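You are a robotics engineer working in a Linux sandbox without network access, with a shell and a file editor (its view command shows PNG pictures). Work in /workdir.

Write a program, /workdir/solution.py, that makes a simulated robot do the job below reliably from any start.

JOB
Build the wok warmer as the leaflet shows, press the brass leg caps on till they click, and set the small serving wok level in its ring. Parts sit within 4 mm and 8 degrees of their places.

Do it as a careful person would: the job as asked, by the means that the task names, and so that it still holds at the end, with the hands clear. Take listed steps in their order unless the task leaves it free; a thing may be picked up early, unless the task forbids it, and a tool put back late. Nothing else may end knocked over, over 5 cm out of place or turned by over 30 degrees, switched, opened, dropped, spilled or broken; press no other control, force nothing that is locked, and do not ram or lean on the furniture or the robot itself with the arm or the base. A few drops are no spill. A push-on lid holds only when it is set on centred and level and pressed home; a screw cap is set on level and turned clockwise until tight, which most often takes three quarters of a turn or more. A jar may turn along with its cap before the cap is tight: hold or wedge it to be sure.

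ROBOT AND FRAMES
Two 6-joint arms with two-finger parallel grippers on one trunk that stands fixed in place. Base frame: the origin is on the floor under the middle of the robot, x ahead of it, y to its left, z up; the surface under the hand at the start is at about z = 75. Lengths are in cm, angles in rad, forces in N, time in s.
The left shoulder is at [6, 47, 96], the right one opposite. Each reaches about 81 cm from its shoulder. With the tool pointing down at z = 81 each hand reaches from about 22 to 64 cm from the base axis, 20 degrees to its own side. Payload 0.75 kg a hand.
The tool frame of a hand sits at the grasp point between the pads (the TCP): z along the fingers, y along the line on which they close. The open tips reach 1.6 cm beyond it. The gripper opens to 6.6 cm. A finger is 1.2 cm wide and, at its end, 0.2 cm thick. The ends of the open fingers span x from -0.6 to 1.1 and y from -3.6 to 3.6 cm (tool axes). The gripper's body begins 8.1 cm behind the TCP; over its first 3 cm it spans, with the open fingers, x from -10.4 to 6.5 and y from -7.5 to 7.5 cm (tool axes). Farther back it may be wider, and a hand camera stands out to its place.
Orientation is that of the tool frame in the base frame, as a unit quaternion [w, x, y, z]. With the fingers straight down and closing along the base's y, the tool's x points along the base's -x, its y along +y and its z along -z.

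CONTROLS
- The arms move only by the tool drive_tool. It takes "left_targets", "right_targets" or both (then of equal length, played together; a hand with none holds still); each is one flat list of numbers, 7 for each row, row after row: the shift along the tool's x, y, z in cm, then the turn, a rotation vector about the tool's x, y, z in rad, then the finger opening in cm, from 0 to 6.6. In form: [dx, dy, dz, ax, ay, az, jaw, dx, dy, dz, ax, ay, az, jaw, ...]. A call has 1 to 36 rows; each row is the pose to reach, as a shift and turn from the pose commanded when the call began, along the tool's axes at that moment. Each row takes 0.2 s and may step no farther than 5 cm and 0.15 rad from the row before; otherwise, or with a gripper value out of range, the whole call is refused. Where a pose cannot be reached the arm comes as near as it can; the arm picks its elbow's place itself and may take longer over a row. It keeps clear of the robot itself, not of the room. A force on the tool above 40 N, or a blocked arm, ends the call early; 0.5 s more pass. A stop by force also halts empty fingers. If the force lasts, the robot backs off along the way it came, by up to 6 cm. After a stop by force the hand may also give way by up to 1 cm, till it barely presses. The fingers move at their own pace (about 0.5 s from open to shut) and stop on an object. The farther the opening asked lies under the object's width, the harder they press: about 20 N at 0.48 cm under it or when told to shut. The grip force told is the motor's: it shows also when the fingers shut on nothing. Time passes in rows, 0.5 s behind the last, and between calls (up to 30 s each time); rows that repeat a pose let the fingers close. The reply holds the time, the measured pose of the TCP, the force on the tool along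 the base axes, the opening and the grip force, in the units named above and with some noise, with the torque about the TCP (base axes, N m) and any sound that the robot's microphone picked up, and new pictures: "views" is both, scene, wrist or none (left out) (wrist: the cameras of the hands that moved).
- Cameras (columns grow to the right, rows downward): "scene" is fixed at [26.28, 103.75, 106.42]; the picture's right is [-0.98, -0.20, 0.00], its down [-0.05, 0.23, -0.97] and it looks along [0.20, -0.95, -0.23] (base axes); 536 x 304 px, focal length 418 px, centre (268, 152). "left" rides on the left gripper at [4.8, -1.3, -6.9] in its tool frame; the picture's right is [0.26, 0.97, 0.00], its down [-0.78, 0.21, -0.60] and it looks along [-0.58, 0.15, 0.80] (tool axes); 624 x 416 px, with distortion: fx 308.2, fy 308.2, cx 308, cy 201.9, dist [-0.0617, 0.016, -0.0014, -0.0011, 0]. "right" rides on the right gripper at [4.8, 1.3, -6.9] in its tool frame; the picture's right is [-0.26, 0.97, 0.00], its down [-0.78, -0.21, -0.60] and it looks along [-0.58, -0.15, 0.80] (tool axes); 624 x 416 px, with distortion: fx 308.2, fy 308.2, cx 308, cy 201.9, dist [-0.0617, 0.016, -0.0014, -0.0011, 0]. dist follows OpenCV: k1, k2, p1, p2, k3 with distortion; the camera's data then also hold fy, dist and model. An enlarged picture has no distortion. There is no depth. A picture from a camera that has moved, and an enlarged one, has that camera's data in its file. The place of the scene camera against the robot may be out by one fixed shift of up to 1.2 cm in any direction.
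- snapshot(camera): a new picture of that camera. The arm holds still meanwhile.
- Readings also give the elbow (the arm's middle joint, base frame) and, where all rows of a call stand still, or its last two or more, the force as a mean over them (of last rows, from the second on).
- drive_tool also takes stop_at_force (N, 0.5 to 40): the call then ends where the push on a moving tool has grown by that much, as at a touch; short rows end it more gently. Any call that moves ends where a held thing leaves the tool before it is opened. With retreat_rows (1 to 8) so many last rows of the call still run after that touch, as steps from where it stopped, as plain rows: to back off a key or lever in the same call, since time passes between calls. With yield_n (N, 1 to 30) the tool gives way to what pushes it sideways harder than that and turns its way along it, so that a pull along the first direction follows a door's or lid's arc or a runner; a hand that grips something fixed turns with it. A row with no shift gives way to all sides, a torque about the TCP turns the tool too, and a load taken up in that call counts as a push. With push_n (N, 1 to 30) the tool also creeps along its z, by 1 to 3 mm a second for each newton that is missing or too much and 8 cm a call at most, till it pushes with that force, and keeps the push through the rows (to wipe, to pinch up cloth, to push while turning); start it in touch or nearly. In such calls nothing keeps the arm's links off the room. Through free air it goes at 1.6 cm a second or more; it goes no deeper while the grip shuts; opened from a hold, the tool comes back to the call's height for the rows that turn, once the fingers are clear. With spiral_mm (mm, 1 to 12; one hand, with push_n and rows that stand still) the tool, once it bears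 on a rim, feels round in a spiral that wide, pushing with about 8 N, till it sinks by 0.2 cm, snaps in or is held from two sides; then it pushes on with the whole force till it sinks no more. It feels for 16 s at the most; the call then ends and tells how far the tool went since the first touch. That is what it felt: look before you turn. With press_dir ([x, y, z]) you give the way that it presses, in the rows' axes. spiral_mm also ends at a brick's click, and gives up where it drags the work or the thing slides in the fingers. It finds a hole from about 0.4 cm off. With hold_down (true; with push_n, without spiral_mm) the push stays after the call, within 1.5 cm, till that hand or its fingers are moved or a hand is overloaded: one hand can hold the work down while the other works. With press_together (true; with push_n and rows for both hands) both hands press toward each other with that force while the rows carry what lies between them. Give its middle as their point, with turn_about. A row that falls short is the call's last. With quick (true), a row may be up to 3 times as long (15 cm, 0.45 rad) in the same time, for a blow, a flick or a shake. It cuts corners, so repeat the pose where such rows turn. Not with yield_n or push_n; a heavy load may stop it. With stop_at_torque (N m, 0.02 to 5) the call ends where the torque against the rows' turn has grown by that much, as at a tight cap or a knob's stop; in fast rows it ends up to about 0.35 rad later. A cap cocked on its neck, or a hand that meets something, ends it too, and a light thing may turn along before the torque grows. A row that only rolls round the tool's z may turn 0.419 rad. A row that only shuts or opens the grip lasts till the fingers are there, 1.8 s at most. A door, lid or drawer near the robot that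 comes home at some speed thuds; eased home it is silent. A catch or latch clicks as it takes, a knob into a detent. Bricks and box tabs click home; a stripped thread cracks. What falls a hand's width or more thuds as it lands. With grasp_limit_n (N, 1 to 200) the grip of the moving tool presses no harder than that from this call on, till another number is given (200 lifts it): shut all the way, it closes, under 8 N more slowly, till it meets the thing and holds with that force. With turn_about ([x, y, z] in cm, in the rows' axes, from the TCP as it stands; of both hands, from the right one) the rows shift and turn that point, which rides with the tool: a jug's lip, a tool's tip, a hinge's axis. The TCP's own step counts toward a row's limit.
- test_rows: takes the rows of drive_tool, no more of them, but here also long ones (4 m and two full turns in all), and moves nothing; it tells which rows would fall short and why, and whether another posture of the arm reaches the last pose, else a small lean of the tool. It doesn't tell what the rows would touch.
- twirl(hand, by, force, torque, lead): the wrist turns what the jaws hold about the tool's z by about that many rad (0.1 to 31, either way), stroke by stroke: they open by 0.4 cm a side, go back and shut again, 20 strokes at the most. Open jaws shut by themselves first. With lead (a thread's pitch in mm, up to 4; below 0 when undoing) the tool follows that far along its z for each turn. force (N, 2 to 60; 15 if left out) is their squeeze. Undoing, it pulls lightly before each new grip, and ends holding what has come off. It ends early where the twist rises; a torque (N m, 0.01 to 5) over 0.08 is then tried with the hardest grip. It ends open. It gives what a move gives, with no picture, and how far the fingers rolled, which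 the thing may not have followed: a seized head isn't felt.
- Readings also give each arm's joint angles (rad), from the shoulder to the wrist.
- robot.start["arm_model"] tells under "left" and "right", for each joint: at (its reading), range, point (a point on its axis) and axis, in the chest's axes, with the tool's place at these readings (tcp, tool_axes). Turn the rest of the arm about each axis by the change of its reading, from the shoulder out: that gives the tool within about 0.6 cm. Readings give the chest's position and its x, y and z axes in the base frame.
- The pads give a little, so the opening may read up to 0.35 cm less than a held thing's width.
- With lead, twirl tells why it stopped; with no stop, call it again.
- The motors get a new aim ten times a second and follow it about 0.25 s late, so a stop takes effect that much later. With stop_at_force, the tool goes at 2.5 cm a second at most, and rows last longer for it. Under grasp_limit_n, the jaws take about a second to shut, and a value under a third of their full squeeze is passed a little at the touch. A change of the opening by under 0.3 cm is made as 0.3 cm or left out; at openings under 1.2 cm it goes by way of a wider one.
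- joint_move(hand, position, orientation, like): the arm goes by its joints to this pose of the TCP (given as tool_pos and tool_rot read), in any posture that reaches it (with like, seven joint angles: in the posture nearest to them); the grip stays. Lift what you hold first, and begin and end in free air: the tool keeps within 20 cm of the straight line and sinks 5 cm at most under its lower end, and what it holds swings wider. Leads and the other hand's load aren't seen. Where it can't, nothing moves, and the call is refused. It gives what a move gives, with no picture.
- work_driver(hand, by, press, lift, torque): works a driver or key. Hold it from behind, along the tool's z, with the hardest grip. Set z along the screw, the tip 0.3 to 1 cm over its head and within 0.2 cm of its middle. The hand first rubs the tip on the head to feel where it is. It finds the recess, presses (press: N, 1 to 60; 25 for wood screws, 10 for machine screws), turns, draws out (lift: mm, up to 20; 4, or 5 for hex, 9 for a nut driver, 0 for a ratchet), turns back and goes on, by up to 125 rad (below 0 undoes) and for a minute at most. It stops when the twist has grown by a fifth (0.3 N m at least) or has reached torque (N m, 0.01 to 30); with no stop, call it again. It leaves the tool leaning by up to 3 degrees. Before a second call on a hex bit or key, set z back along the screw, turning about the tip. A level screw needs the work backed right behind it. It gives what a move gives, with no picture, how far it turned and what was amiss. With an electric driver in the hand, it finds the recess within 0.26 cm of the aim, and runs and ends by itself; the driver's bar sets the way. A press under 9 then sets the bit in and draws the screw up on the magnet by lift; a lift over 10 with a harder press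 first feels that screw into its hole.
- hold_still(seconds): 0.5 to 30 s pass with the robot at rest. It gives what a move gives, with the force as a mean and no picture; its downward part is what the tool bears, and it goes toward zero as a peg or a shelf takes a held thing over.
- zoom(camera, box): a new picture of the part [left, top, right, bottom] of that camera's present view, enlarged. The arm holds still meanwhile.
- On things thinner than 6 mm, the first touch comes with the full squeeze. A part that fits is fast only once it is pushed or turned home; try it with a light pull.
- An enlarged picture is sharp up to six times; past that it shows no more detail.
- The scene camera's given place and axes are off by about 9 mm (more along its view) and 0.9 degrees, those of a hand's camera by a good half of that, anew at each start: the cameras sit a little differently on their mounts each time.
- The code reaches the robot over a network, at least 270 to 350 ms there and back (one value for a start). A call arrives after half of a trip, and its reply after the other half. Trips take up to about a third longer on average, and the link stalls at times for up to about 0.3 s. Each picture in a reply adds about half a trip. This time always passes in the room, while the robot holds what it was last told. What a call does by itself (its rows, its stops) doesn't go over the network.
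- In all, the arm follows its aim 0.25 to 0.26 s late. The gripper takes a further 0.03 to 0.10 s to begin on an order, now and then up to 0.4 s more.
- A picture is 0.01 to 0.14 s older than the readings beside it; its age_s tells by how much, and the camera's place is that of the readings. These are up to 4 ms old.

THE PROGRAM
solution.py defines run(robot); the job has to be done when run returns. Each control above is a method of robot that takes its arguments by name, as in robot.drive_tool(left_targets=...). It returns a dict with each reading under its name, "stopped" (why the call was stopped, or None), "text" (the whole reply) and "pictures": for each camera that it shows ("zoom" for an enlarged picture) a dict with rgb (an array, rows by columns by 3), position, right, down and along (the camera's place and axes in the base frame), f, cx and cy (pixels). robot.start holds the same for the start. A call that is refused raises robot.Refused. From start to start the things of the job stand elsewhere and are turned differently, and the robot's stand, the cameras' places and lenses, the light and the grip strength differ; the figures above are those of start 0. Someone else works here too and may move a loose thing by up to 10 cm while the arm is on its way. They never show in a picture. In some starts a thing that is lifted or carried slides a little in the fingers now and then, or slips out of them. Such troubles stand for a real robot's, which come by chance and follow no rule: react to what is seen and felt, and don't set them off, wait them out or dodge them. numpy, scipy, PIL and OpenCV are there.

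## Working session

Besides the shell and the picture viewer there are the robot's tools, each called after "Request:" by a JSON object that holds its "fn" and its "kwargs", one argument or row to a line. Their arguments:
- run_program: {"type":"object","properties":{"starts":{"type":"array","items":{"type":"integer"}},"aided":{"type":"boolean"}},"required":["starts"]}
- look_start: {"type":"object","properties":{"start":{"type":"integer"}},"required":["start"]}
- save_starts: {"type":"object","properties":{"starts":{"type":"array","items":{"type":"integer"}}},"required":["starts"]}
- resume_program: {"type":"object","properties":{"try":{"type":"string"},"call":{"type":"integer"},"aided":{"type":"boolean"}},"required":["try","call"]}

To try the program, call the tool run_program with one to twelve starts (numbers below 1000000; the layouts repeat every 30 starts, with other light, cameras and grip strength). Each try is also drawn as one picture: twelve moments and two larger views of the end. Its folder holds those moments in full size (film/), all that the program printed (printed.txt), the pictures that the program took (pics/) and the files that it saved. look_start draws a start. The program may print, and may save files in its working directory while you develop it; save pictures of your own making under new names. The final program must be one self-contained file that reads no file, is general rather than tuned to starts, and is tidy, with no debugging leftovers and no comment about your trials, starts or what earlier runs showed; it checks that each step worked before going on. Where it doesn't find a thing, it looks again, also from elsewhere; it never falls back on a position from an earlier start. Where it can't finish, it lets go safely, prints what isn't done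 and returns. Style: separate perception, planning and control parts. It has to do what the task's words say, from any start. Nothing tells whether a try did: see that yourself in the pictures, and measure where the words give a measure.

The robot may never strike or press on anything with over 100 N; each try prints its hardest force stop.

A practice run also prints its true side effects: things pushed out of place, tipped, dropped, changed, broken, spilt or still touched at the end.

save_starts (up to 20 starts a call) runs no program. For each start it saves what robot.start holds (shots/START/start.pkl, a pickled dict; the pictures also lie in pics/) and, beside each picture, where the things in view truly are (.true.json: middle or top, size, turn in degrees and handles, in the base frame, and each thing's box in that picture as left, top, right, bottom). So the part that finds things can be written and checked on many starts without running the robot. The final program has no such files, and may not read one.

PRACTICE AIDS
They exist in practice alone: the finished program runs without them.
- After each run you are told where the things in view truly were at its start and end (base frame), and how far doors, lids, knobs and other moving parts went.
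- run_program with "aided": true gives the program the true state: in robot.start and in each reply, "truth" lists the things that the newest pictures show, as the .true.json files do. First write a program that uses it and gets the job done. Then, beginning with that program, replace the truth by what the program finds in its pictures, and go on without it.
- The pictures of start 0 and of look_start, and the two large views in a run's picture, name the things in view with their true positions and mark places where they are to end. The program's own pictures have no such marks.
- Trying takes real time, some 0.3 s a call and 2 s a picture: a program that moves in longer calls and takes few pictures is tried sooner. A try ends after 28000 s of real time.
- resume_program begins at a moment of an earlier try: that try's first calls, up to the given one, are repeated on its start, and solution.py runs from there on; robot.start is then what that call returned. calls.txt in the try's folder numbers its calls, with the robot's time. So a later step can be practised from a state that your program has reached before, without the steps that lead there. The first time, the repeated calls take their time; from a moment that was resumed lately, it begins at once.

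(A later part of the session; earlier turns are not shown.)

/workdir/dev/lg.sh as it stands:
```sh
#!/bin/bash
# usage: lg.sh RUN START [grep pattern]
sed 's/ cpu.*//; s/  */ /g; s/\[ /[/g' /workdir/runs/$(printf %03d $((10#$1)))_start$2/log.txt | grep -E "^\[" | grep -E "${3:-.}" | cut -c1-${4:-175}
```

Request:
{"fn": "run_program", "kwargs": {
  "starts": [30,31,32,33,34,35,36,37,38,39,40,41]
}}

```text
start 30: the program ran to its end; ended at 1757 s after 892 calls; force stops 0; side effects: none; picture: runs/024_start30/film.png
truly, at the start (base frame, cm): iron warmer base middle [43.5, 16.9, 76.1], turned 16.0 degrees; burner holder middle [41.6, -2.5, 77.2], turned -87.0 degrees; blue fuel cell middle [42.0, -11.5, 77.6], turned -87.0 degrees; brass flame collar middle [35.4, -20.5, 76.5], turned 162.0 degrees; green wind plate middle [52.2, -4.0, 78.7], turned 3.0 degrees; green wind plate middle [52.5, -11.0, 78.7], turned 3.0 degrees; green wind plate middle [52.8, -18.0, 78.7], turned 3.0 degrees; warmer leg middle [61.1, -1.6, 80.6], turned -87.0 degrees; warmer leg middle [61.3, -7.5, 80.6], turned -87.0 degrees; warmer leg middle [61.6, -13.5, 80.6], turned -87.0 degrees; warmer leg middle [61.9, -19.5, 80.6], turned -87.0 degrees; black wok ring middle [36.6, 43.5, 77.4], turned -89.0 degrees; small serving wok middle [57.1, 43.9, 79.0], turned -89.0 degrees; brass leg cap middle [33.7, -11.5, 76.6], turned 150.0 degrees; brass leg cap middle [46.6, 0.8, 76.6], turned -9.0 degrees; warmer parts board middle [47.5, -11.2, 76.0], turned -87.0 degrees
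truly, at the end (base frame, cm): iron warmer base middle [39.0, 13.1, 76.1], turned 11.0 degrees; burner holder middle [39.0, 13.2, 77.3], turned -75.0 degrees; green wind plate middle [44.6, 14.3, 78.8], turned 101.0 degrees; green wind plate middle [33.3, 11.9, 78.8], turned 101.0 degrees; warmer leg middle [43.3, 19.6, 80.7], turned 161.0 degrees; warmer leg middle [32.5, 17.4, 80.7], turned -33.0 degrees; warmer leg middle [34.7, 6.6, 80.7], turned -33.0 degrees; warmer leg middle [45.4, 8.8, 80.7], turned -47.0 degrees; black wok ring middle [38.9, 13.1, 84.1], turned -169.0 degrees; small serving wok middle [38.9, 13.1, 86.5], turned -168.0 degrees; brass leg cap middle [43.3, 19.6, 85.1], turned 175.0 degrees; brass leg cap middle [34.7, 6.6, 85.1], turned 128.0 degrees; brass leg cap middle [32.5, 17.4, 85.1], turned -148.0 degrees; folded work t-shirt middle [48.2, -42.9, 77.9], turned -89.0 degrees; folded work t-shirt middle [48.7, -42.3, 76.0], turned -91.0 degrees; serving wok board middle [46.6, 43.7, 76.0], turned -89.0 degrees
done 17 cpu 182

start 31: the program ran to its end; ended at 1893 s after 1000 calls; force stops 0; side effects: none; picture: runs/024_start31/film.png
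truly, at the start (base frame, cm): iron warmer base middle [47.2, 6.4, 76.1], turned -88.0 degrees; burner holder middle [46.0, -8.9, 77.2], turned -73.0 degrees; blue fuel cell middle [38.2, -14.3, 77.6], turned 79.0 degrees; brass flame collar middle [32.0, -31.5, 76.5], turned 130.0 degrees; green wind plate middle [51.3, -14.3, 78.7], turned 3.0 degrees; green wind plate middle [51.6, -21.3, 78.7], turned 3.0 degrees; green wind plate middle [51.9, -28.3, 78.7], turned 3.0 degrees; warmer leg middle [60.2, -11.9, 80.6], turned -87.0 degrees; warmer leg middle [60.5, -17.9, 80.6], turned -87.0 degrees; warmer leg middle [60.8, -23.9, 80.6], turned -87.0 degrees; warmer leg middle [61.0, -29.9, 80.6], turned -87.0 degrees; black wok ring middle [38.7, 33.0, 77.4], turned -89.0 degrees; small serving wok middle [59.2, 33.4, 79.0], turned -89.0 degrees; brass leg cap middle [49.9, -24.2, 76.6], turned 167.0 degrees; brass leg cap middle [57.3, -14.1, 76.6], turned 170.0 degrees; brass leg cap middle [30.0, -21.4, 76.6], turned -138.0 degrees
truly, at the end (base frame, cm): iron warmer base middle [35.8, 2.5, 76.1], turned -87.0 degrees; burner holder middle [35.8, 2.5, 77.3], turned -82.0 degrees; brass flame collar middle [35.7, 2.3, 79.4], turned 164.0 degrees; green wind plate middle [41.6, 3.0, 78.8], turned 93.0 degrees; green wind plate middle [36.2, -3.3, 78.8], turned 3.0 degrees; warmer leg middle [30.6, -3.3, 80.7], turned -42.0 degrees; warmer leg middle [41.7, -2.6, 80.7], turned -54.0 degrees; warmer leg middle [30.0, 7.7, 80.7], turned -52.0 degrees; black wok ring middle [35.8, 2.6, 84.1], turned -176.0 degrees; small serving wok middle [35.8, 2.5, 86.6], turned -88.0 degrees; brass leg cap middle [30.7, -3.3, 85.2], turned -120.0 degrees; brass leg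 cap middle [41.7, -2.6, 85.1], turned -18.0 degrees; serving wok board middle [48.7, 33.2, 76.0], turned -89.0 degrees; folded work t-shirt middle [48.2, -52.9, 77.9], turned -89.0 degrees; warmer parts board middle [46.6, -21.5, 76.0], turned -87.0 degrees; folded work t-shirt middle [48.7, -52.3, 76.0], turned -91.0 degrees
done 17 cpu 173

start 32: the program ran to its end; ended at 1712 s after 862 calls; force stops 0; side effects: none; picture: runs/024_start32/film.png
truly, at the start (base frame, cm): iron warmer base middle [46.7, 11.8, 76.1], turned -175.0 degrees; burner holder middle [31.2, -13.6, 77.2], turned 174.0 degrees; blue fuel cell middle [38.6, -11.7, 77.6], turned -166.0 degrees; brass flame collar middle [29.1, -26.1, 76.5], turned -89.0 degrees; green wind plate middle [51.8, -9.5, 78.7], turned 0.0 degrees; green wind plate middle [51.8, -16.5, 78.7], turned 0.0 degrees; green wind plate middle [51.8, -23.5, 78.7], turned 0.0 degrees; warmer leg middle [60.8, -7.5, 80.6], turned -90.0 degrees; warmer leg middle [60.8, -13.5, 80.6], turned -90.0 degrees; warmer leg middle [60.8, -19.5, 80.6], turned -90.0 degrees; warmer leg middle [60.8, -25.5, 80.6], turned -90.0 degrees; black wok ring middle [39.5, 37.9, 77.4], turned -92.0 degrees; small serving wok middle [60.0, 37.3, 79.0], turned -92.0 degrees; brass leg cap middle [40.3, -18.3, 76.6], turned -55.0 degrees; brass leg cap middle [54.3, -19.5, 76.6], turned -81.0 degrees; brass leg cap middle [29.6, -5.4, 76.6], turned -91.0 degrees
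truly, at the end (base frame, cm): iron warmer base middle [37.3, 9.3, 76.1], turned -177.0 degrees; burner holder middle [37.4, 9.3, 77.3], turned -124.0 degrees; green wind plate middle [43.2, 9.7, 78.8], turned 93.0 degrees; green wind plate middle [37.7, 3.4, 78.8], turned 3.0 degrees; green wind plate middle [31.6, 8.9, 78.8], turned 94.0 degrees; warmer leg middle [42.5, 15.1, 80.7], turned -40.0 degrees; warmer leg middle [31.5, 14.4, 80.7], turned -25.0 degrees; warmer leg middle [32.2, 3.4, 80.7], turned -39.0 degrees; warmer leg middle [43.1, 4.1, 80.7], turned -54.0 degrees; black wok ring middle [37.3, 9.2, 84.1], turned -86.0 degrees; small serving wok middle [37.3, 9.2, 86.5], turned -176.0 degrees; brass leg cap middle [31.5, 14.4, 85.1], turned 82.0 degrees; brass leg cap middle [43.1, 4.1, 85.1], turned -49.0 degrees; brass leg cap middle [42.5, 15.1, 85.1], turned -59.0 degrees; brass leg cap middle [32.2, 3.4, 85.1], turned 170.0 degrees; folded work t-shirt middle [48.2, -47.9, 77.9], turned -89.0 degrees
done 17 cpu 156

start 33: the program ran to its end; ended at 1769 s after 909 calls; force stops 0; side effects: none; picture: runs/024_start33/film.png
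truly, at the start (base frame, cm): iron warmer base middle [47.0, 6.2, 76.1], turned -92.0 degrees; burner holder middle [38.1, -8.9, 77.2], turned -173.0 degrees; blue fuel cell middle [43.7, -20.9, 77.6], turned -89.0 degrees; brass flame collar middle [43.1, -31.3, 76.5], turned -31.0 degrees; green wind plate middle [54.1, -13.7, 78.7], turned 1.0 degrees; green wind plate middle [54.2, -20.7, 78.7], turned 1.0 degrees; green wind plate middle [54.4, -27.7, 78.7], turned 1.0 degrees; warmer leg middle [63.0, -11.5, 80.6], turned -89.0 degrees; warmer leg middle [63.2, -17.5, 80.6], turned -89.0 degrees; warmer leg middle [63.3, -23.5, 80.6], turned -89.0 degrees; warmer leg middle [63.4, -29.5, 80.6], turned -89.0 degrees; black wok ring middle [36.8, 33.5, 77.4], turned -87.0 degrees; small serving wok middle [57.3, 34.4, 79.0], turned -87.0 degrees; brass leg cap middle [28.6, -24.2, 75.7], turned 1.0 degrees; brass leg cap middle [34.4, -23.5, 76.6], turned 87.0 degrees; brass leg cap middle [53.7, -30.5, 76.6], turned 4.0 degrees
truly, at the end (base frame, cm): iron warmer base middle [37.7, 5.9, 76.1], turned -82.0 degrees; burner holder middle [37.7, 5.8, 77.3], turned 164.0 degrees; brass flame collar middle [37.6, 5.6, 79.4], turned 7.0 degrees; green wind plate middle [36.9, 11.6, 78.8], turned 8.0 degrees; green wind plate middle [43.4, 6.6, 78.8], turned 98.0 degrees; green wind plate middle [38.6, 0.1, 78.8], turned 8.0 degrees; warmer leg middle [33.1, -0.3, 80.7], turned -36.0 degrees; warmer leg middle [43.9, 1.2, 80.7], turned -50.0 degrees; warmer leg middle [31.5, 10.5, 80.7], turned -21.0 degrees; black wok ring middle [37.8, 5.9, 84.1], turned -172.0 degrees; small serving wok middle [37.7, 5.9, 86.5], turned -82.0 degrees; brass leg cap middle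 [43.9, 1.1, 85.2], turned 49.0 degrees; brass leg cap middle [33.1, -0.3, 85.1], turned 73.0 degrees; serving wok board middle [46.8, 33.9, 76.0], turned -87.0 degrees; folded work t-shirt middle [48.2, -52.9, 77.9], turned -89.0 degrees; folded work t-shirt middle [48.7, -52.2, 76.0], turned -91.0 degrees
done 17 cpu 171

start 34: the program ran to its end; ended at 1884 s after 985 calls; force stops 0; side effects: none; picture: runs/024_start34/film.png
truly, at the start (base frame, cm): iron warmer base middle [46.9, 7.3, 76.1], turned -98.0 degrees; burner holder middle [43.0, -13.0, 77.2], turned -88.0 degrees; blue fuel cell middle [43.8, -20.6, 77.6], turned 1.0 degrees; brass flame collar middle [40.5, -29.4, 76.5], turned 89.0 degrees; green wind plate middle [55.8, -13.6, 78.7], turned 0.0 degrees; green wind plate middle [55.8, -20.6, 78.7], turned 0.0 degrees; green wind plate middle [55.8, -27.6, 78.7], turned 0.0 degrees; warmer leg middle [64.8, -11.7, 80.6], turned -90.0 degrees; warmer leg middle [64.8, -17.7, 80.6], turned -90.0 degrees; warmer leg middle [64.8, -23.7, 80.6], turned -90.0 degrees; warmer leg middle [64.8, -29.7, 80.6], turned -90.0 degrees; black wok ring middle [37.6, 33.8, 77.4], turned -88.0 degrees; small serving wok middle [58.1, 34.5, 79.0], turned -88.0 degrees; brass leg cap middle [37.2, -7.8, 76.6], turned -173.0 degrees; brass leg cap middle [50.0, -14.7, 76.6], turned 65.0 degrees; brass leg cap middle [34.0, -18.5, 76.6], turned 127.0 degrees
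truly, at the end (base frame, cm): iron warmer base middle [39.3, 5.0, 76.1], turned -86.0 degrees; burner holder middle [39.3, 5.0, 77.3], turned -32.0 degrees; brass flame collar middle [39.3, 5.0, 79.4], turned 139.0 degrees; green wind plate middle [45.0, 5.4, 78.8], turned 94.0 degrees; green wind plate middle [39.8, -0.7, 78.8], turned 4.0 degrees; warmer leg middle [44.3, 10.9, 80.7], turned -70.0 degrees; warmer leg middle [34.2, -0.9, 80.7], turned -86.0 degrees; warmer leg middle [45.2, 0.0, 80.7], turned -55.0 degrees; warmer leg middle [33.3, 10.1, 80.7], turned -54.0 degrees; black wok ring middle [39.3, 5.1, 84.1], turned -175.0 degrees; small serving wok middle [39.4, 5.1, 86.6], turned -85.0 degrees; brass leg cap middle [34.2, -0.9, 85.1], turned 177.0 degrees; brass leg cap middle [33.3, 10.1, 85.1], turned 99.0 degrees; brass leg cap middle [44.3, 11.0, 85.1], turned -109.0 degrees; serving wok board middle [47.6, 34.1, 76.0], turned -88.0 degrees; folded work t-shirt middle [48.2, -52.9, 77.9], turned -89.0 degrees
done 17 cpu 178

start 35: the program ran to its end; ended at 1757 s after 864 calls; force stops 0; side effects: none; picture: runs/024_start35/film.png
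truly, at the start (base frame, cm): iron warmer base middle [54.2, -1.6, 76.1], turned -84.0 degrees; burner holder middle [35.0, -20.9, 77.2], turned 84.0 degrees; blue fuel cell middle [44.9, -29.7, 77.6], turned -101.0 degrees; brass flame collar middle [46.9, -37.7, 76.5], turned -100.0 degrees; green wind plate middle [55.9, -23.7, 78.7], turned -1.0 degrees; green wind plate middle [55.8, -30.7, 78.7], turned -1.0 degrees; green wind plate middle [55.7, -37.7, 78.7], turned -1.0 degrees; warmer leg middle [64.9, -21.8, 80.6], turned -91.0 degrees; warmer leg middle [64.8, -27.8, 80.6], turned -91.0 degrees; warmer leg middle [64.8, -33.8, 80.6], turned -91.0 degrees; warmer leg middle [64.7, -39.8, 80.6], turned -91.0 degrees; black wok ring middle [38.3, 24.0, 77.4], turned -90.0 degrees; small serving wok middle [58.8, 24.0, 79.0], turned -90.0 degrees; brass leg cap middle [53.5, -33.2, 76.6], turned 118.0 degrees; brass leg cap middle [34.1, -31.4, 76.6], turned 28.0 degrees; brass leg cap middle [60.9, -40.8, 76.6], turned 86.0 degrees
truly, at the end (base frame, cm): iron warmer base middle [40.0, -2.8, 76.1], turned -83.0 degrees; burner holder middle [39.9, -2.8, 77.3], turned 92.0 degrees; blue fuel cell middle [39.9, -2.9, 78.0], turned -76.0 degrees; brass flame collar middle [39.9, -2.9, 79.4], turned -62.0 degrees; green wind plate middle [40.8, -8.5, 78.8], turned 7.0 degrees; green wind plate middle [39.3, 3.0, 78.8], turned 7.0 degrees; green wind plate middle [45.8, -2.0, 78.8], turned 97.0 degrees; warmer leg middle [35.3, -8.9, 80.7], turned -96.0 degrees; warmer leg middle [33.8, 2.1, 80.7], turned -50.0 degrees; warmer leg middle [46.1, -7.5, 80.7], turned -51.0 degrees; warmer leg middle [44.7, 3.4, 80.7], turned -37.0 degrees; black wok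 ring middle [40.0, -2.7, 84.1], turned -83.0 degrees; small serving wok middle [58.8, 24.0, 79.0], turned -90.0 degrees; brass leg cap middle [33.7, 2.1, 85.1], turned 111.0 degrees; brass leg cap middle [46.2, -7.5, 85.1], turned 51.0 degrees; brass leg cap middle [44.7, 3.4, 85.2], turned 139.0 degrees
8, in build
    thing = self.persist(self.mount, shape, place)
  File "solution.py", line 2393, in persist
    raise Unfinished(reason)
<run_path>.Unfinished: no hand can bring a leg cap to its place
 15 cpu 169

start 36: the program ran to its end; ended at 1799 s after 947 calls; force stops 0; side effects: none; picture: runs/024_start36/film.png
truly, at the start (base frame, cm): iron warmer base middle [41.4, 6.9, 76.1], turned -20.0 degrees; burner holder middle [41.3, -12.5, 77.2], turned -90.0 degrees; blue fuel cell middle [41.9, -30.5, 77.6], turned 14.0 degrees; brass flame collar middle [29.1, -28.9, 76.5], turned 141.0 degrees; green wind plate middle [51.8, -14.5, 78.7], turned 0.0 degrees; green wind plate middle [51.8, -21.5, 78.7], turned 0.0 degrees; green wind plate middle [51.8, -28.5, 78.7], turned 0.0 degrees; warmer leg middle [60.8, -12.5, 80.6], turned -90.0 degrees; warmer leg middle [60.8, -18.5, 80.6], turned -90.0 degrees; warmer leg middle [60.8, -24.5, 80.6], turned -90.0 degrees; warmer leg middle [60.8, -30.5, 80.6], turned -90.0 degrees; black wok ring middle [36.7, 34.1, 77.4], turned -91.0 degrees; small serving wok middle [57.2, 33.8, 79.0], turned -91.0 degrees; brass leg cap middle [30.6, -10.2, 76.6], turned 77.0 degrees; brass leg cap middle [35.7, -9.0, 76.6], turned 3.0 degrees; warmer parts board middle [46.8, -21.5, 76.0], turned -90.0 degrees
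truly, at the end (base frame, cm): iron warmer base middle [36.5, 4.3, 76.1], turned -21.0 degrees; burner holder middle [36.5, 4.2, 77.3], turned -82.0 degrees; blue fuel cell middle [36.5, 4.3, 78.0], turned 38.0 degrees; brass flame collar middle [36.5, 4.3, 79.4], turned 38.0 degrees; green wind plate middle [42.0, 2.3, 78.8], turned 70.0 degrees; green wind plate middle [31.0, 6.2, 78.8], turned 69.0 degrees; green wind plate middle [38.6, 9.7, 78.8], turned 159.0 degrees; warmer leg middle [43.6, 7.5, 80.7], turned -48.0 degrees; warmer leg middle [29.4, 1.1, 80.7], turned -50.0 degrees; warmer leg middle [39.7, -2.8, 80.7], turned -66.0 degrees; warmer leg middle [33.3, 11.4, 80.7], turned -34.0 degrees; black wok ring middle [36.5, 4.2, 84.1], turned -111.0 degrees; small serving wok middle [36.5, 4.2, 86.5], turned 159.0 degrees; brass leg cap middle [43.6, 7.5, 85.1], turned 86.0 degrees; brass leg cap middle [33.3, 11.4, 85.1], turned -146.0 degrees; brass leg cap middle [39.7, -2.8, 85.1], turned -4.0 degrees
done 17 cpu 173

start 37: the program ran to its end; ended at 2006 s after 1044 calls; force stops 0; side effects: none; picture: runs/024_start37/film.png
truly, at the start (base frame, cm): iron warmer base middle [48.2, 6.6, 76.1], turned 1.0 degrees; burner holder middle [42.4, -13.3, 77.2], turned 16.0 degrees; blue fuel cell middle [29.9, -18.7, 77.6], turned -156.0 degrees; brass flame collar middle [38.7, -31.8, 76.5], turned -57.0 degrees; green wind plate middle [51.8, -14.5, 78.7], turned 0.0 degrees; green wind plate middle [51.8, -21.5, 78.7], turned 0.0 degrees; green wind plate middle [51.8, -28.5, 78.7], turned 0.0 degrees; warmer leg middle [60.8, -12.5, 80.6], turned -90.0 degrees; warmer leg middle [60.8, -18.5, 80.6], turned -90.0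 degrees; warmer leg middle [60.8, -24.5, 80.6], turned -90.0 degrees; warmer leg middle [60.8, -30.5, 80.6], turned -90.0 degrees; black wok ring middle [37.6, 32.2, 77.4], turned -92.0 degrees; small serving wok middle [58.1, 31.3, 79.0], turned -92.0 degrees; brass leg cap middle [36.1, -18.0, 76.6], turned -146.0 degrees; brass leg cap middle [43.2, -24.9, 76.6], turned -28.0 degrees; brass leg cap middle [34.3, -11.9, 76.6], turned -130.0 degrees
truly, at the end (base frame, cm): iron warmer base middle [39.5, 3.7, 76.1], turned -1.0 degrees; burner holder middle [39.5, 3.6, 77.3], turned 29.0 degrees; blue fuel cell middle [39.5, 3.7, 78.0], turned -156.0 degrees; brass flame collar middle [39.5, 3.8, 79.4], turned 32.0 degrees; green wind plate middle [33.7, 3.8, 78.8], turned 89.0 degrees; green wind plate middle [45.3, 3.5, 78.8], turned 88.0 degrees; warmer leg middle [33.9, -1.7, 80.7], turned -46.0 degrees; warmer leg middle [45.1, 9.0, 80.7], turned -60.0 degrees; warmer leg middle [44.9, -2.0, 80.7], turned -61.0 degrees; warmer leg middle [34.1, 9.3, 80.7], turned -60.0 degrees; black wok ring middle [39.5, 3.7, 84.1], turned -91.0 degrees; small serving wok middle [39.6, 3.6, 86.6], turned 179.0 degrees; brass leg cap middle [33.9, -1.7, 85.1], turned -144.0 degrees; brass leg cap middle [45.1, 9.0, 85.1], turned 66.0 degrees; brass leg cap middle [34.1, 9.3, 85.1], turned 170.0 degrees; serving wok board middle [47.6, 31.7, 76.0], turned -92.0 degrees
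done 17 cpu 167

start 38: the program ran to its end; ended at 1894 s after 942 calls; force stops 0; side effects: none; picture: runs/024_start38/film.png
truly, at the start (base frame, cm): iron warmer base middle [57.9, 2.3, 76.1], turned -104.0 degrees; burner holder middle [41.3, -17.5, 77.2], turned -90.0 degrees; blue fuel cell middle [39.9, -25.1, 77.6], turned 145.0 degrees; brass flame collar middle [30.4, -29.1, 76.5], turned -139.0 degrees; green wind plate middle [51.8, -19.5, 78.7], turned 0.0 degrees; green wind plate middle [51.8, -26.5, 78.7], turned 0.0 degrees; green wind plate middle [51.8, -33.5, 78.7], turned 0.0 degrees; warmer leg middle [60.8, -17.5, 80.6], turned -90.0 degrees; warmer leg middle [60.8, -23.5, 80.6], turned -90.0 degrees; warmer leg middle [60.8, -29.5, 80.6], turned -90.0 degrees; warmer leg middle [60.8, -35.5, 80.6], turned -90.0 degrees; black wok ring middle [36.8, 28.9, 77.4], turned -89.0 degrees; small serving wok middle [57.3, 29.4, 79.0], turned -89.0 degrees; brass leg cap middle [45.3, -33.8, 76.6], turned 33.0 degrees; brass leg cap middle [48.7, -36.7, 76.6], turned 58.0 degrees; brass leg cap middle [53.6, -15.4, 76.6], turned 129.0 degrees
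truly, at the end (base frame, cm): iron warmer base middle [36.1, -0.5, 76.1], turned -94.0 degrees; burner holder middle [36.1, -0.5, 77.3], turned -64.0 degrees; green wind plate middle [35.7, -6.2, 78.8], turned -3.0 degrees; green wind plate middle [41.9, -0.9, 78.8], turned 87.0 degrees; warmer leg middle [30.2, -5.6, 80.7], turned -47.0 degrees; warmer leg middle [41.2, -6.3, 80.7], turned -60.0 degrees; warmer leg middle [42.0, 4.7, 80.7], turned -62.0 degrees; warmer leg middle [31.0, 5.4, 80.7], turned -32.0 degrees; black wok ring middle [36.1, -0.5, 84.1], turned 176.0 degrees; small serving wok middle [36.2, -0.6, 86.6], turned -94.0 degrees; brass leg cap middle [30.2, -5.6, 85.1], turned 75.0 degrees; brass leg cap middle [41.2, -6.3, 85.1], turned 115.0 degrees; brass leg cap middle [42.0, 4.7, 85.1], turned 156.0 degrees; brass leg cap middle [31.0, 5.4, 85.1], turned 160.0 degrees; serving wok board middle [46.8, 29.1, 76.0], turned -89.0 degrees; warmer parts board middle [46.8, -26.5, 76.0], turned -90.0 degrees
done 17 cpu 164

start 39: the program ran to its end; ended at 1762 s after 926 calls; force stops 0; side effects: none; picture: runs/024_start39/film.png
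truly, at the start (base frame, cm): iron warmer base middle [46.0, 6.1, 76.1], turned -100.0 degrees; burner holder middle [42.7, -18.7, 77.2], turned 5.0 degrees; blue fuel cell middle [28.6, -13.6, 77.4], turned -173.0 degrees; brass flame collar middle [33.8, -31.5, 76.5], turned 46.0 degrees; green wind plate middle [51.8, -14.5, 78.7], turned 0.0 degrees; green wind plate middle [51.8, -21.5, 78.7], turned 0.0 degrees; green wind plate middle [51.8, -28.5, 78.7], turned 0.0 degrees; warmer leg middle [60.8, -12.5, 80.6], turned -90.0 degrees; warmer leg middle [60.8, -18.5, 80.6], turned -90.0 degrees; warmer leg middle [60.8, -24.5, 80.6], turned -90.0 degrees; warmer leg middle [60.8, -30.5, 80.6], turned -90.0 degrees; black wok ring middle [38.2, 33.8, 77.4], turned -88.0 degrees; small serving wok middle [58.9, 32.3, 79.0], turned -85.0 degrees; brass leg cap middle [55.0, -25.3, 76.6], turned -44.0 degrees; brass leg cap middle [57.9, -20.2, 76.6], turned -94.0 degrees; brass leg cap middle [29.8, -23.6, 76.6], turned -11.0 degrees
truly, at the end (base frame, cm): iron warmer base middle [36.1, 4.4, 76.1], turned -86.0 degrees; burner holder middle [36.1, 4.3, 77.3], turned 40.0 degrees; blue fuel cell middle [36.0, 4.2, 78.0], turned 85.0 degrees; brass flame collar middle [36.0, 4.2, 79.4], turned 67.0 degrees; green wind plate middle [35.7, 10.2, 78.8], turned 4.0 degrees; green wind plate middle [41.9, 4.9, 78.8], turned 94.0 degrees; green wind plate middle [36.5, -1.4, 78.8], turned 4.0 degrees; warmer leg middle [31.0, -1.5, 80.7], turned -40.0 degrees; warmer leg middle [41.1, 10.3, 80.7], turned -55.0 degrees; warmer leg middle [42.0, -0.7, 80.7], turned -70.0 degrees; warmer leg middle [30.2, 9.5, 80.7], turned -24.0 degrees; black wok ring middle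 [36.1, 4.4, 84.1], turned -176.0 degrees; small serving wok middle [36.1, 4.4, 86.5], turned -86.0 degrees; brass leg cap middle [41.1, 10.3, 85.1], turned -58.0 degrees; brass leg cap middle [31.0, -1.5, 85.1], turned -6.0 degrees; brass leg cap middle [42.0, -0.7, 85.1], turned -144.0 degrees
n.py", line 2478, in build
    thing = self.persist(self.mount, shape, place)
  File "solution.py", line 2393, in persist
    raise Unfinished(reason)
<run_path>.Unfinished: the left arm finds no way
 16 cpu 158

start 40: the program ran to its end; ended at 1771 s after 946 calls; force stops 0; side effects: none; picture: runs/024_start40/film.png
truly, at the start (base frame, cm): iron warmer base middle [55.9, 2.5, 76.1], turned -12.0 degrees; burner holder middle [51.3, -14.4, 77.2], turned 159.0 degrees; blue fuel cell middle [36.9, -26.4, 77.6], turned 139.0 degrees; brass flame collar middle [35.1, -16.4, 76.5], turned -52.0 degrees; green wind plate middle [49.9, -19.6, 78.7], turned 0.0 degrees; green wind plate middle [49.9, -26.6, 78.7], turned 0.0 degrees; green wind plate middle [49.8, -33.6, 78.7], turned 0.0 degrees; warmer leg middle [58.9, -17.7, 80.6], turned -90.0 degrees; warmer leg middle [58.9, -23.7, 80.6], turned -90.0 degrees; warmer leg middle [58.8, -29.7, 80.6], turned -90.0 degrees; warmer leg middle [58.8, -35.7, 80.6], turned -90.0 degrees; black wok ring middle [36.8, 29.5, 77.4], turned -92.0 degrees; small serving wok middle [57.3, 28.9, 79.0], turned -92.0 degrees; brass leg cap middle [55.6, -21.9, 76.6], turned -13.0 degrees; brass leg cap middle [28.9, -36.3, 76.6], turned 69.0 degrees; brass leg cap middle [28.5, -32.3, 76.6], turned -68.0 degrees
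truly, at the end (base frame, cm): iron warmer base middle [33.8, -0.9, 76.1], turned 6.0 degrees; burner holder middle [33.8, -0.9, 77.3], turned 149.0 degrees; green wind plate middle [39.3, -0.4, 78.8], turned 96.0 degrees; green wind plate middle [28.0, -1.6, 78.8], turned 96.0 degrees; warmer leg middle [28.9, -7.0, 80.7], turned -39.0 degrees; warmer leg middle [38.7, 5.1, 80.7], turned -52.0 degrees; warmer leg middle [39.8, -5.9, 80.7], turned -54.0 degrees; black wok ring middle [33.8, -0.9, 84.1], turned -174.0 degrees; small serving wok middle [33.8, -1.0, 86.6], turned -174.0 degrees; brass leg cap middle [27.8, 4.0, 85.1], turned 40.0 degrees; brass leg cap middle [28.9, -7.0, 85.1], turned 90.0 degrees; brass leg cap middle [39.8, -5.9, 85.1], turned -93.0 degrees; brass leg cap middle [38.7, 5.1, 85.1], turned 18.0 degrees; serving wok board middle [46.8, 29.2, 76.0], turned -92.0 degrees; warmer parts board middle [44.9, -26.6, 76.0], turned -90.0 degrees; folded work t-shirt middle [48.2, -57.9, 77.9], turned -89.0 degrees
done 17 cpu 156

start 41: the program ran to its end; ended at 1266 s after 618 calls; force stops 0; side effects: none; picture: runs/024_start41/film.png
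truly, at the start (base frame, cm): iron warmer base middle [51.1, 2.4, 76.1], turned 172.0 degrees; burner holder middle [41.3, -17.5, 77.2], turned -90.0 degrees; blue fuel cell middle [41.3, -26.5, 77.6], turned -90.0 degrees; brass flame collar middle [33.1, -29.9, 76.5], turned 47.0 degrees; green wind plate middle [51.8, -19.5, 78.7], turned 0.0 degrees; green wind plate middle [51.8, -26.5, 78.7], turned 0.0 degrees; green wind plate middle [51.8, -33.5, 78.7], turned 0.0 degrees; warmer leg middle [60.8, -17.5, 80.6], turned -90.0 degrees; warmer leg middle [60.8, -23.5, 80.6], turned -90.0 degrees; warmer leg middle [60.8, -29.5, 80.6], turned -90.0 degrees; warmer leg middle [60.8, -35.5, 80.6], turned -90.0 degrees; black wok ring middle [39.6, 29.3, 77.4], turned -91.0 degrees; small serving wok middle [60.1, 28.8, 79.0], turned -91.0 degrees; brass leg cap middle [53.8, -15.9, 76.6], turned 30.0 degrees; warmer parts board middle [46.8, -26.5, 76.0], turned -90.0 degrees; folded work t-shirt middle [48.2, -57.9, 77.9], turned -89.0 degrees
truly, at the end (base frame, cm): iron warmer base middle [37.1, -0.4, 76.1], turned 176.0 degrees; burner holder middle [37.2, -0.4, 77.3], turned -78.0 degrees; blue fuel cell middle [37.2, -0.3, 78.0], turned -63.0 degrees; brass flame collar middle [37.2, -0.2, 79.4], turned 89.0 degrees; green wind plate middle [36.7, -6.2, 78.8], turned -4.0 degrees; green wind plate middle [31.4, 0.0, 78.8], turned 86.0 degrees; green wind plate middle [42.9, -0.8, 78.8], turned 86.0 degrees; warmer leg middle [61.3, -16.6, 80.6], turned -84.0 degrees; warmer leg middle [42.3, -6.3, 80.7], turned -60.0 degrees; warmer leg middle [32.0, 5.4, 80.7], turned -33.0 degrees; warmer leg middle [43.0, 4.7, 80.7], turned -47.0 degrees; black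 wok ring middle [39.6, 29.3, 77.4], turned -91.0 degrees; small serving wok middle [60.1, 28.8, 79.0], turned -91.0 degrees; brass leg cap middle [65.5, -23.7, 75.7], turned -43.0 degrees; brass leg cap middle [53.8, -15.9, 76.6], turned 30.0 degrees; warmer parts board middle [46.8, -26.5, 76.0], turned -90.0 degrees
 2478, in build
    thing = self.persist(self.mount, shape, place)
  File "solution.py", line 2393, in persist
    raise Unfinished(reason)
<run_path>.Unfinished: no hand can bring a leg to its place
 10 cpu 155
```

```bash
cd /workdir/dev; for s in 30 31 32 33 34 35 36 37 38 39 40 41; do echo "== $s"; ./lg.sh 24 $s "TROUBLE|FIND|AGAIN|STOPPED|REFUSED|thread False|seat False|MOVED|thud|clat" 150 | sed 's/gauge.*BASE MOVED/BASE MOVED/'; done
```

```text
== 30
[126 323s] TROUBLE a finger has met something | persist:2390 mount:2461 take:2200 clasp:2159
[136 340s] TROUBLE a finger has met something | persist:2390 mount:2461 take:2200 clasp:2159
[146 356s] TROUBLE a finger has met something | persist:2390 mount:2461 take:2200 clasp:2159
[441 917s] thread False
== 31
[85 231s] TROUBLE the base is not where it was | persist:2390 bring_base_near:2425 draw:2180
[340 700s] TROUBLE the wind plate has not stayed in its place | persist:2390 mount:2464 check:2331
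[380 772s] TROUBLE the wind plate has not stayed in its place | persist:2390 mount:2464 check:2331
[575 1111s] thread False
[595 1137s] thread False
[800 1512s] TROUBLE a finger has met something | persist:2390 mount:2461 take:2200 clasp:2159
== 32
== 33
[325 669s] thread False
[424 840s] thread False
[640 1226s] thread False
== 34
[148 374s] TROUBLE a finger has met something | persist:2390 mount:2461 take:2200 clasp:2159
[159 390s] STOPPED stopped in row 1 (right hand): the held thing left the tool; the commanded pose is now the measured one t position: [-0.01, 0.01, 9
[159 390s] TROUBLE the right arm did not arrive (stopped in row 1 (right hand): the held thing left the tool; the commanded pose is now the measured o
[161 393s] FIND burner holder [43.47 -12.09 80.73] 1
[183 435s] STOPPED stopped in row 6 (right hand): the held thing left the tool; the commanded pose is now the measured one t position: [-0.01, 0.01, 9
[183 435s] TROUBLE the right arm did not arrive (stopped in row 6 (right hand): the held thing left the tool; the commanded pose is now the measured o
[185 438s] FIND burner holder [39.19 4.8 80.59] 1
[522 1032s] TROUBLE a finger has met something | persist:2390 mount:2461 take:2200 clasp:2159
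[848 1637s] seat False hand off [0.03 0.11 0.76 0.69 -0.1 -0. ] force [-4.5 -7.9 -1.3]
[903 1729s] STOPPED stopped in row 4 (left hand): the held thing left the tool; the commanded pose is now the measured one st position: [-0.01, 0.01, 
[903 1729s] TROUBLE the left arm did not arrive (stopped in row 4 (left hand): the held thing left the tool; the commanded pose is now the measured on
[905 1732s] FIND wok [57.02 23.72 85.94] 1
[918 1760s] TROUBLE the wok is not where it was | persist:2390 mount:2461 take:2198 inspect:2005
[918 1760s] FIND wok [56.34 30.36 78.58] 1
[938 1798s] TROUBLE a finger has met something | persist:2390 mount:2461 take:2200 clasp:2159
[946 1810s] TROUBLE a finger has met something | persist:2390 mount:2461 take:2200 clasp:2159
== 35
[85 244s] TROUBLE the base is not where it was | persist:2390 bring_base_near:2425 draw:2180
[496 1065s] TROUBLE a finger has met something | persist:2390 mount:2461 take:2200 clasp:2159
[649 1348s] TEXT heard: thud
[652 1351s] TROUBLE the leg cap is not where it was | persist:2390 mount:2464 check:2329
[652 1351s] FIND leg cap [44.68 4.03 85.32] 4
[749 1560s] seat False hand off [0.12 0.13 0.74 0.66 -0.45 0. ] force [-5.5 -5.3 0.8]
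[823 1688s] thread False
[864 1757s] TROUBLE no hand can bring a leg cap to its place | persist:2390 mount:2460 next_move:2451
[864 1757s] TROUBLE no hand can bring a leg cap to its place | persist:2390 mount:2460 next_move:2451
[864 1757s] TROUBLE no hand can bring a leg cap to its place | persist:2390 mount:2460 next_move:2451
[864 1757s] TROUBLE no hand can bring a leg cap to its place | persist:2390 mount:2460 next_move:2451
[864 1757s] TROUBLE no hand can bring a leg cap to its place | persist:2390 mount:2460 next_move:2451
== 36
[417 840s] thread False
[593 1134s] thread False
[612 1162s] thread False
[726 1372s] thread False
[778 1469s] TROUBLE a finger has met something | persist:2390 mount:2461 take:2200 clasp:2159
== 37
[331 712s] TROUBLE the wind plate has not stayed in its place | persist:2390 mount:2464 check:2331
[407 853s] thread False
[506 1030s] thread False
[725 1419s] thread False
[746 1449s] thread False
[797 1546s] TROUBLE a finger has met something | persist:2390 mount:2461 take:2200 clasp:2159
[832 1616s] thread False
[963 1854s] thread False
== 38
[107 276s] TROUBLE the base is not where it was | persist:2390 bring_base_near:2425 draw:2180
[483 1016s] TROUBLE a finger has met something | persist:2390 mount:2461 take:2200 clasp:2159
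[732 1501s] thread False
[809 1652s] thread False
== 39
[342 721s] thread False
[364 758s] thread False
[664 1287s] seat False hand off [0.15 0.07 0.71 0.14 -0.12 0. ] force [-3.6 -4. 1.5]
[847 1621s] seat False hand off [0.2 0.33 0.82 0.43 -0.21 0. ] force [-4.1 -7.4 1. ]
[925 1756s] TROUBLE the left arm can't reach so far | deliver:2321 let_go:2170 leave:2143 slide:1165
[926 1762s] TROUBLE the left arm finds no way | mount:2461 take:2196 face:2148 enter:2139
[926 1762s] TROUBLE the left arm finds no way | mount:2461 take:2196 face:2148 enter:2139
[926 1762s] TROUBLE the left arm finds no way | mount:2461 take:2196 face:2148 enter:2139
[926 1762s] TROUBLE the left arm finds no way | mount:2461 take:2196 face:2148 enter:2139
== 40
[136 325s] TROUBLE a finger has met something | persist:2390 bring_base_near:2425 draw:2181 clasp:2159
[658 1274s] thread False
[679 1305s] seat False hand off [0.26 0.41 0.95 1.06 -0.31 0.01] force [8.2 13.9 3.8]
[753 1433s] thread False
== 41
[79 230s] FIND leg cap [47.74 -26.45 76.05] 4
[240 576s] thread False
[381 834s] TROUBLE the wind plate has not stayed in its place | persist:2390 mount:2464 check:2331
[451 956s] thread False
[605 1235s] TROUBLE the leg has slipped | persist:2390 mount:2462 deliver:2310 feel:2211
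[607 1238s] FIND leg [61.53 -17.62 83.19] 4
[618 1266s] TROUBLE no hand can bring a leg to its place | persist:2390 mount:2460 next_move:2451
[618 1266s] TROUBLE no hand can bring a leg to its place | persist:2390 mount:2460 next_move:2451
[618 1266s] TROUBLE no hand can bring a leg to its place | persist:2390 mount:2460 next_move:2451
[618 1266s] TROUBLE no hand can bring a leg to its place | persist:2390 mount:2460 next_move:2451
```

```bash
cd /workdir/dev; for s in 30 31 32 33 34 35 36 37 38 39 40; do echo "== $s" $(./lg.sh 24 $s "heard|PRESS|STATE leg cap" 60 | sed 's/\[\([0-9]*\) [0-9]*s\]/\1/; s/TEXT heard: //; s/STATE leg cap/|/; s/PRESS /P/; s/ pitch //'); done; ./lg.sh 24 30 . 170 | sed 's/ |.*//' | awk -F'[[ ]' '$2>=100 && $2<=165'; ./lg.sh 24 39 . 170 | sed 's/ |.*//' | tail -16
```

```text
== 30 617 | 655 Pleft0 665 snap 667 | 707 Pleft0 719 snap 721 | 760 Pleft0 773 snap 775 | 838 Pleft0 851 snap
== 31 737 | 775 Pleft0 788 snap 790 | 800 | 837 Pleft0 847 snap 849 | 886 Pright0 895 snap 897 | 935 snap 938 Pright0
== 32 578 | 615 Pleft0 630 snap 632 | 669 Pleft0 681 snap 683 | 722 Pleft0 736 snap 738 | 802 Pleft0 817 snap
== 33 607 | 667 Pleft0 681 snap 683 | 723 Pleft0 734 snap 736 | 776 Pleft10 785 snap 787 | 850 Pleft0 864 snap
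== 34 641 | 683 Pleft0 696 snap 698 | 738 Pleft0 750 snap 752 | 790 snap 793 Pright10 813 | 873 Pright0 886 snap
== 35 612 | 649 thud 664 | 704 Pleft0 713 snap 716 | 776 Pright0 789 snap 791 | 850 Pleft0 862 snap 864 | 864 | 864 | 864 | 864 |
== 36 640 | 679 Pleft0 690 snap 692 | 753 Pleft0 767 snap 769 | 778 | 818 Pright0 830 snap 832 | 889 Pleft0 903 snap
== 37 691 | 773 Pleft0 786 snap 788 | 797 | 859 Pleft0 871 snap 873 | 914 Pright10 927 snap 929 | 988 Pright0 999 snap
== 38 640 | 680 Pleft0 695 snap 697 | 760 Pleft0 774 snap 776 | 834 Pright0 846 snap 848 | 886 Pright0 899 snap
== 39 629 | 691 Pleft0 705 snap 707 | 747 Pleft0 759 snap 761 | 797 Pright10 812 snap 814 | 874 Pright0 884 snap
== 40 625 | 706 Pleft0 717 snap 719 | 780 Pleft0 793 snap 795 | 835 Pright0 848 snap 850 | 887 Pright0 899 snap
[102 266s] add right surprise 64.2 sup 0.73 seen 0.90 base xyz [38.75 13.21 75. ] tilt 0.0 yaw 11.5
[105 275s] add left surprise 0.6 sup 0.76 seen 0.90 base xyz [38.75 13.23 75. ] tilt 0.0 yaw 11.6
[108 283s] add right surprise 0.3 sup 0.72 seen 0.87 base xyz [38.76 13.24 75. ] tilt 0.0 yaw 11.6
[110 287s] add right surprise 0.2 sup 0.67 seen 0.83 base xyz [38.75 13.23 75. ] tilt 0.0 yaw 11.6
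[112 291s] add right surprise 0.3 sup 0.75 seen 0.68 base xyz [38.75 13.23 75. ] tilt 0.0 yaw 11.5
[114 297s] add right surprise 0.4 sup 0.74 seen 0.89 base xyz [38.74 13.23 75. ] tilt 0.0 yaw 11.5
[116 300s] add right surprise 0.3 sup 0.66 seen 0.67 base xyz [38.74 13.23 75. ] tilt 0.0 yaw 11.5
[116 300s] STATE burner holder
[116 300s] TAKE burner holder left xyz [41.5 -2.42 75.8 ] tilt 0.9 yaw -0.0 pitch 10/10 cost 2.0 to xyz [38.74 13.23 76. ] tilt 0.0 yaw 11.5
[120 313s] inspect 0.65 moved [-0.1 0.04 0.19 -0.19 0.92 -0.03] xyz [41.4 -2.37 75.99] tilt 0.1 yaw -0.0
[126 323s] TROUBLE a finger has met something
[126 323s] STATE burner holder
[126 323s] TAKE burner holder left xyz [41.4 -2.37 75.99] tilt 0.1 yaw -0.0 pitch 10/10 cost 2.3 to xyz [38.74 13.23 76. ] tilt 0.0 yaw 11.5
[129 328s] inspect 0.66 moved [-0.01 0.01 -0.01 -0.02 0.1 -0.01] xyz [41.4 -2.37 75.98] tilt 0.2 yaw -0.0
[136 340s] TROUBLE a finger has met something
[136 340s] STATE burner holder
[136 340s] TAKE burner holder left xyz [41.4 -2.37 75.98] tilt 0.2 yaw -0.0 pitch 10/10 cost 2.4 to xyz [38.74 13.23 76. ] tilt 0.0 yaw 11.5
[139 344s] inspect 0.66 moved [-0.02 -0.01 0.01 -0.03 -0.03 0. ] xyz [41.38 -2.38 76. ] tilt 0.2 yaw -0.0
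[146 356s] TROUBLE a finger has met something
[146 356s] STATE burner holder
[146 356s] TAKE burner holder left xyz [41.38 -2.38 76. ] tilt 0.2 yaw -0.0 pitch 10/10 cost 2.2 to xyz [38.74 13.23 76. ] tilt 0.0 yaw 11.5
[149 360s] inspect 0.65 moved [0.04 0.01 0. 0.06 -0.01 -0. ] xyz [41.42 -2.37 76. ] tilt 0.1 yaw -0.0
[156 372s] clasp width 5.59 off [0.12 -0.23 0.11 -0.53 -0.13 -0.3 ]
[162 383s] gauge 0.70 moved [-0.11 0.12 -0.12 0.29 0.46 0.05] off place [-0.1 -0.03 3.43 -0.37 0.17 0. ]
[922 1750s] thread True
[923 1753s] seat True hand off [0.06 0.08 -0.28 0.46 0. -0.56] force [4.7 -15.3 3.7]
[925 1756s] TROUBLE the left arm can't reach so far
[925 1756s] STATE wok
[925 1756s] TAKE wok left xyz [36.77 4.88 83.15] tilt 0.5 yaw 94.0 pitch 26/26 cost 1.8 to xyz [36.71 4.8 83.43] tilt 0.0 yaw -85.4
[926 1762s] TROUBLE the left arm finds no way
[926 1762s] STATE wok
[926 1762s] TAKE wok left xyz [36.77 4.88 83.15] tilt 0.5 yaw 94.0 pitch 26/26 cost 2.1 to xyz [36.71 4.8 83.43] tilt 0.0 yaw -85.4
[926 1762s] TROUBLE the left arm finds no way
[926 1762s] STATE wok
[926 1762s] TAKE wok left xyz [36.77 4.88 83.15] tilt 0.5 yaw 94.0 pitch 26/26 cost 2.2 to xyz [36.71 4.8 83.43] tilt 0.0 yaw -85.4
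[926 1762s] TROUBLE the left arm finds no way
[926 1762s] STATE wok
[926 1762s] TAKE wok left xyz [36.77 4.88 83.15] tilt 0.5 yaw 94.0 pitch 26/26 cost 1.9 to xyz [36.71 4.8 83.43] tilt 0.0 yaw -85.4
[926 1762s] TROUBLE the left arm finds no way
[926 1762s] Traceback (most recent call last):
```

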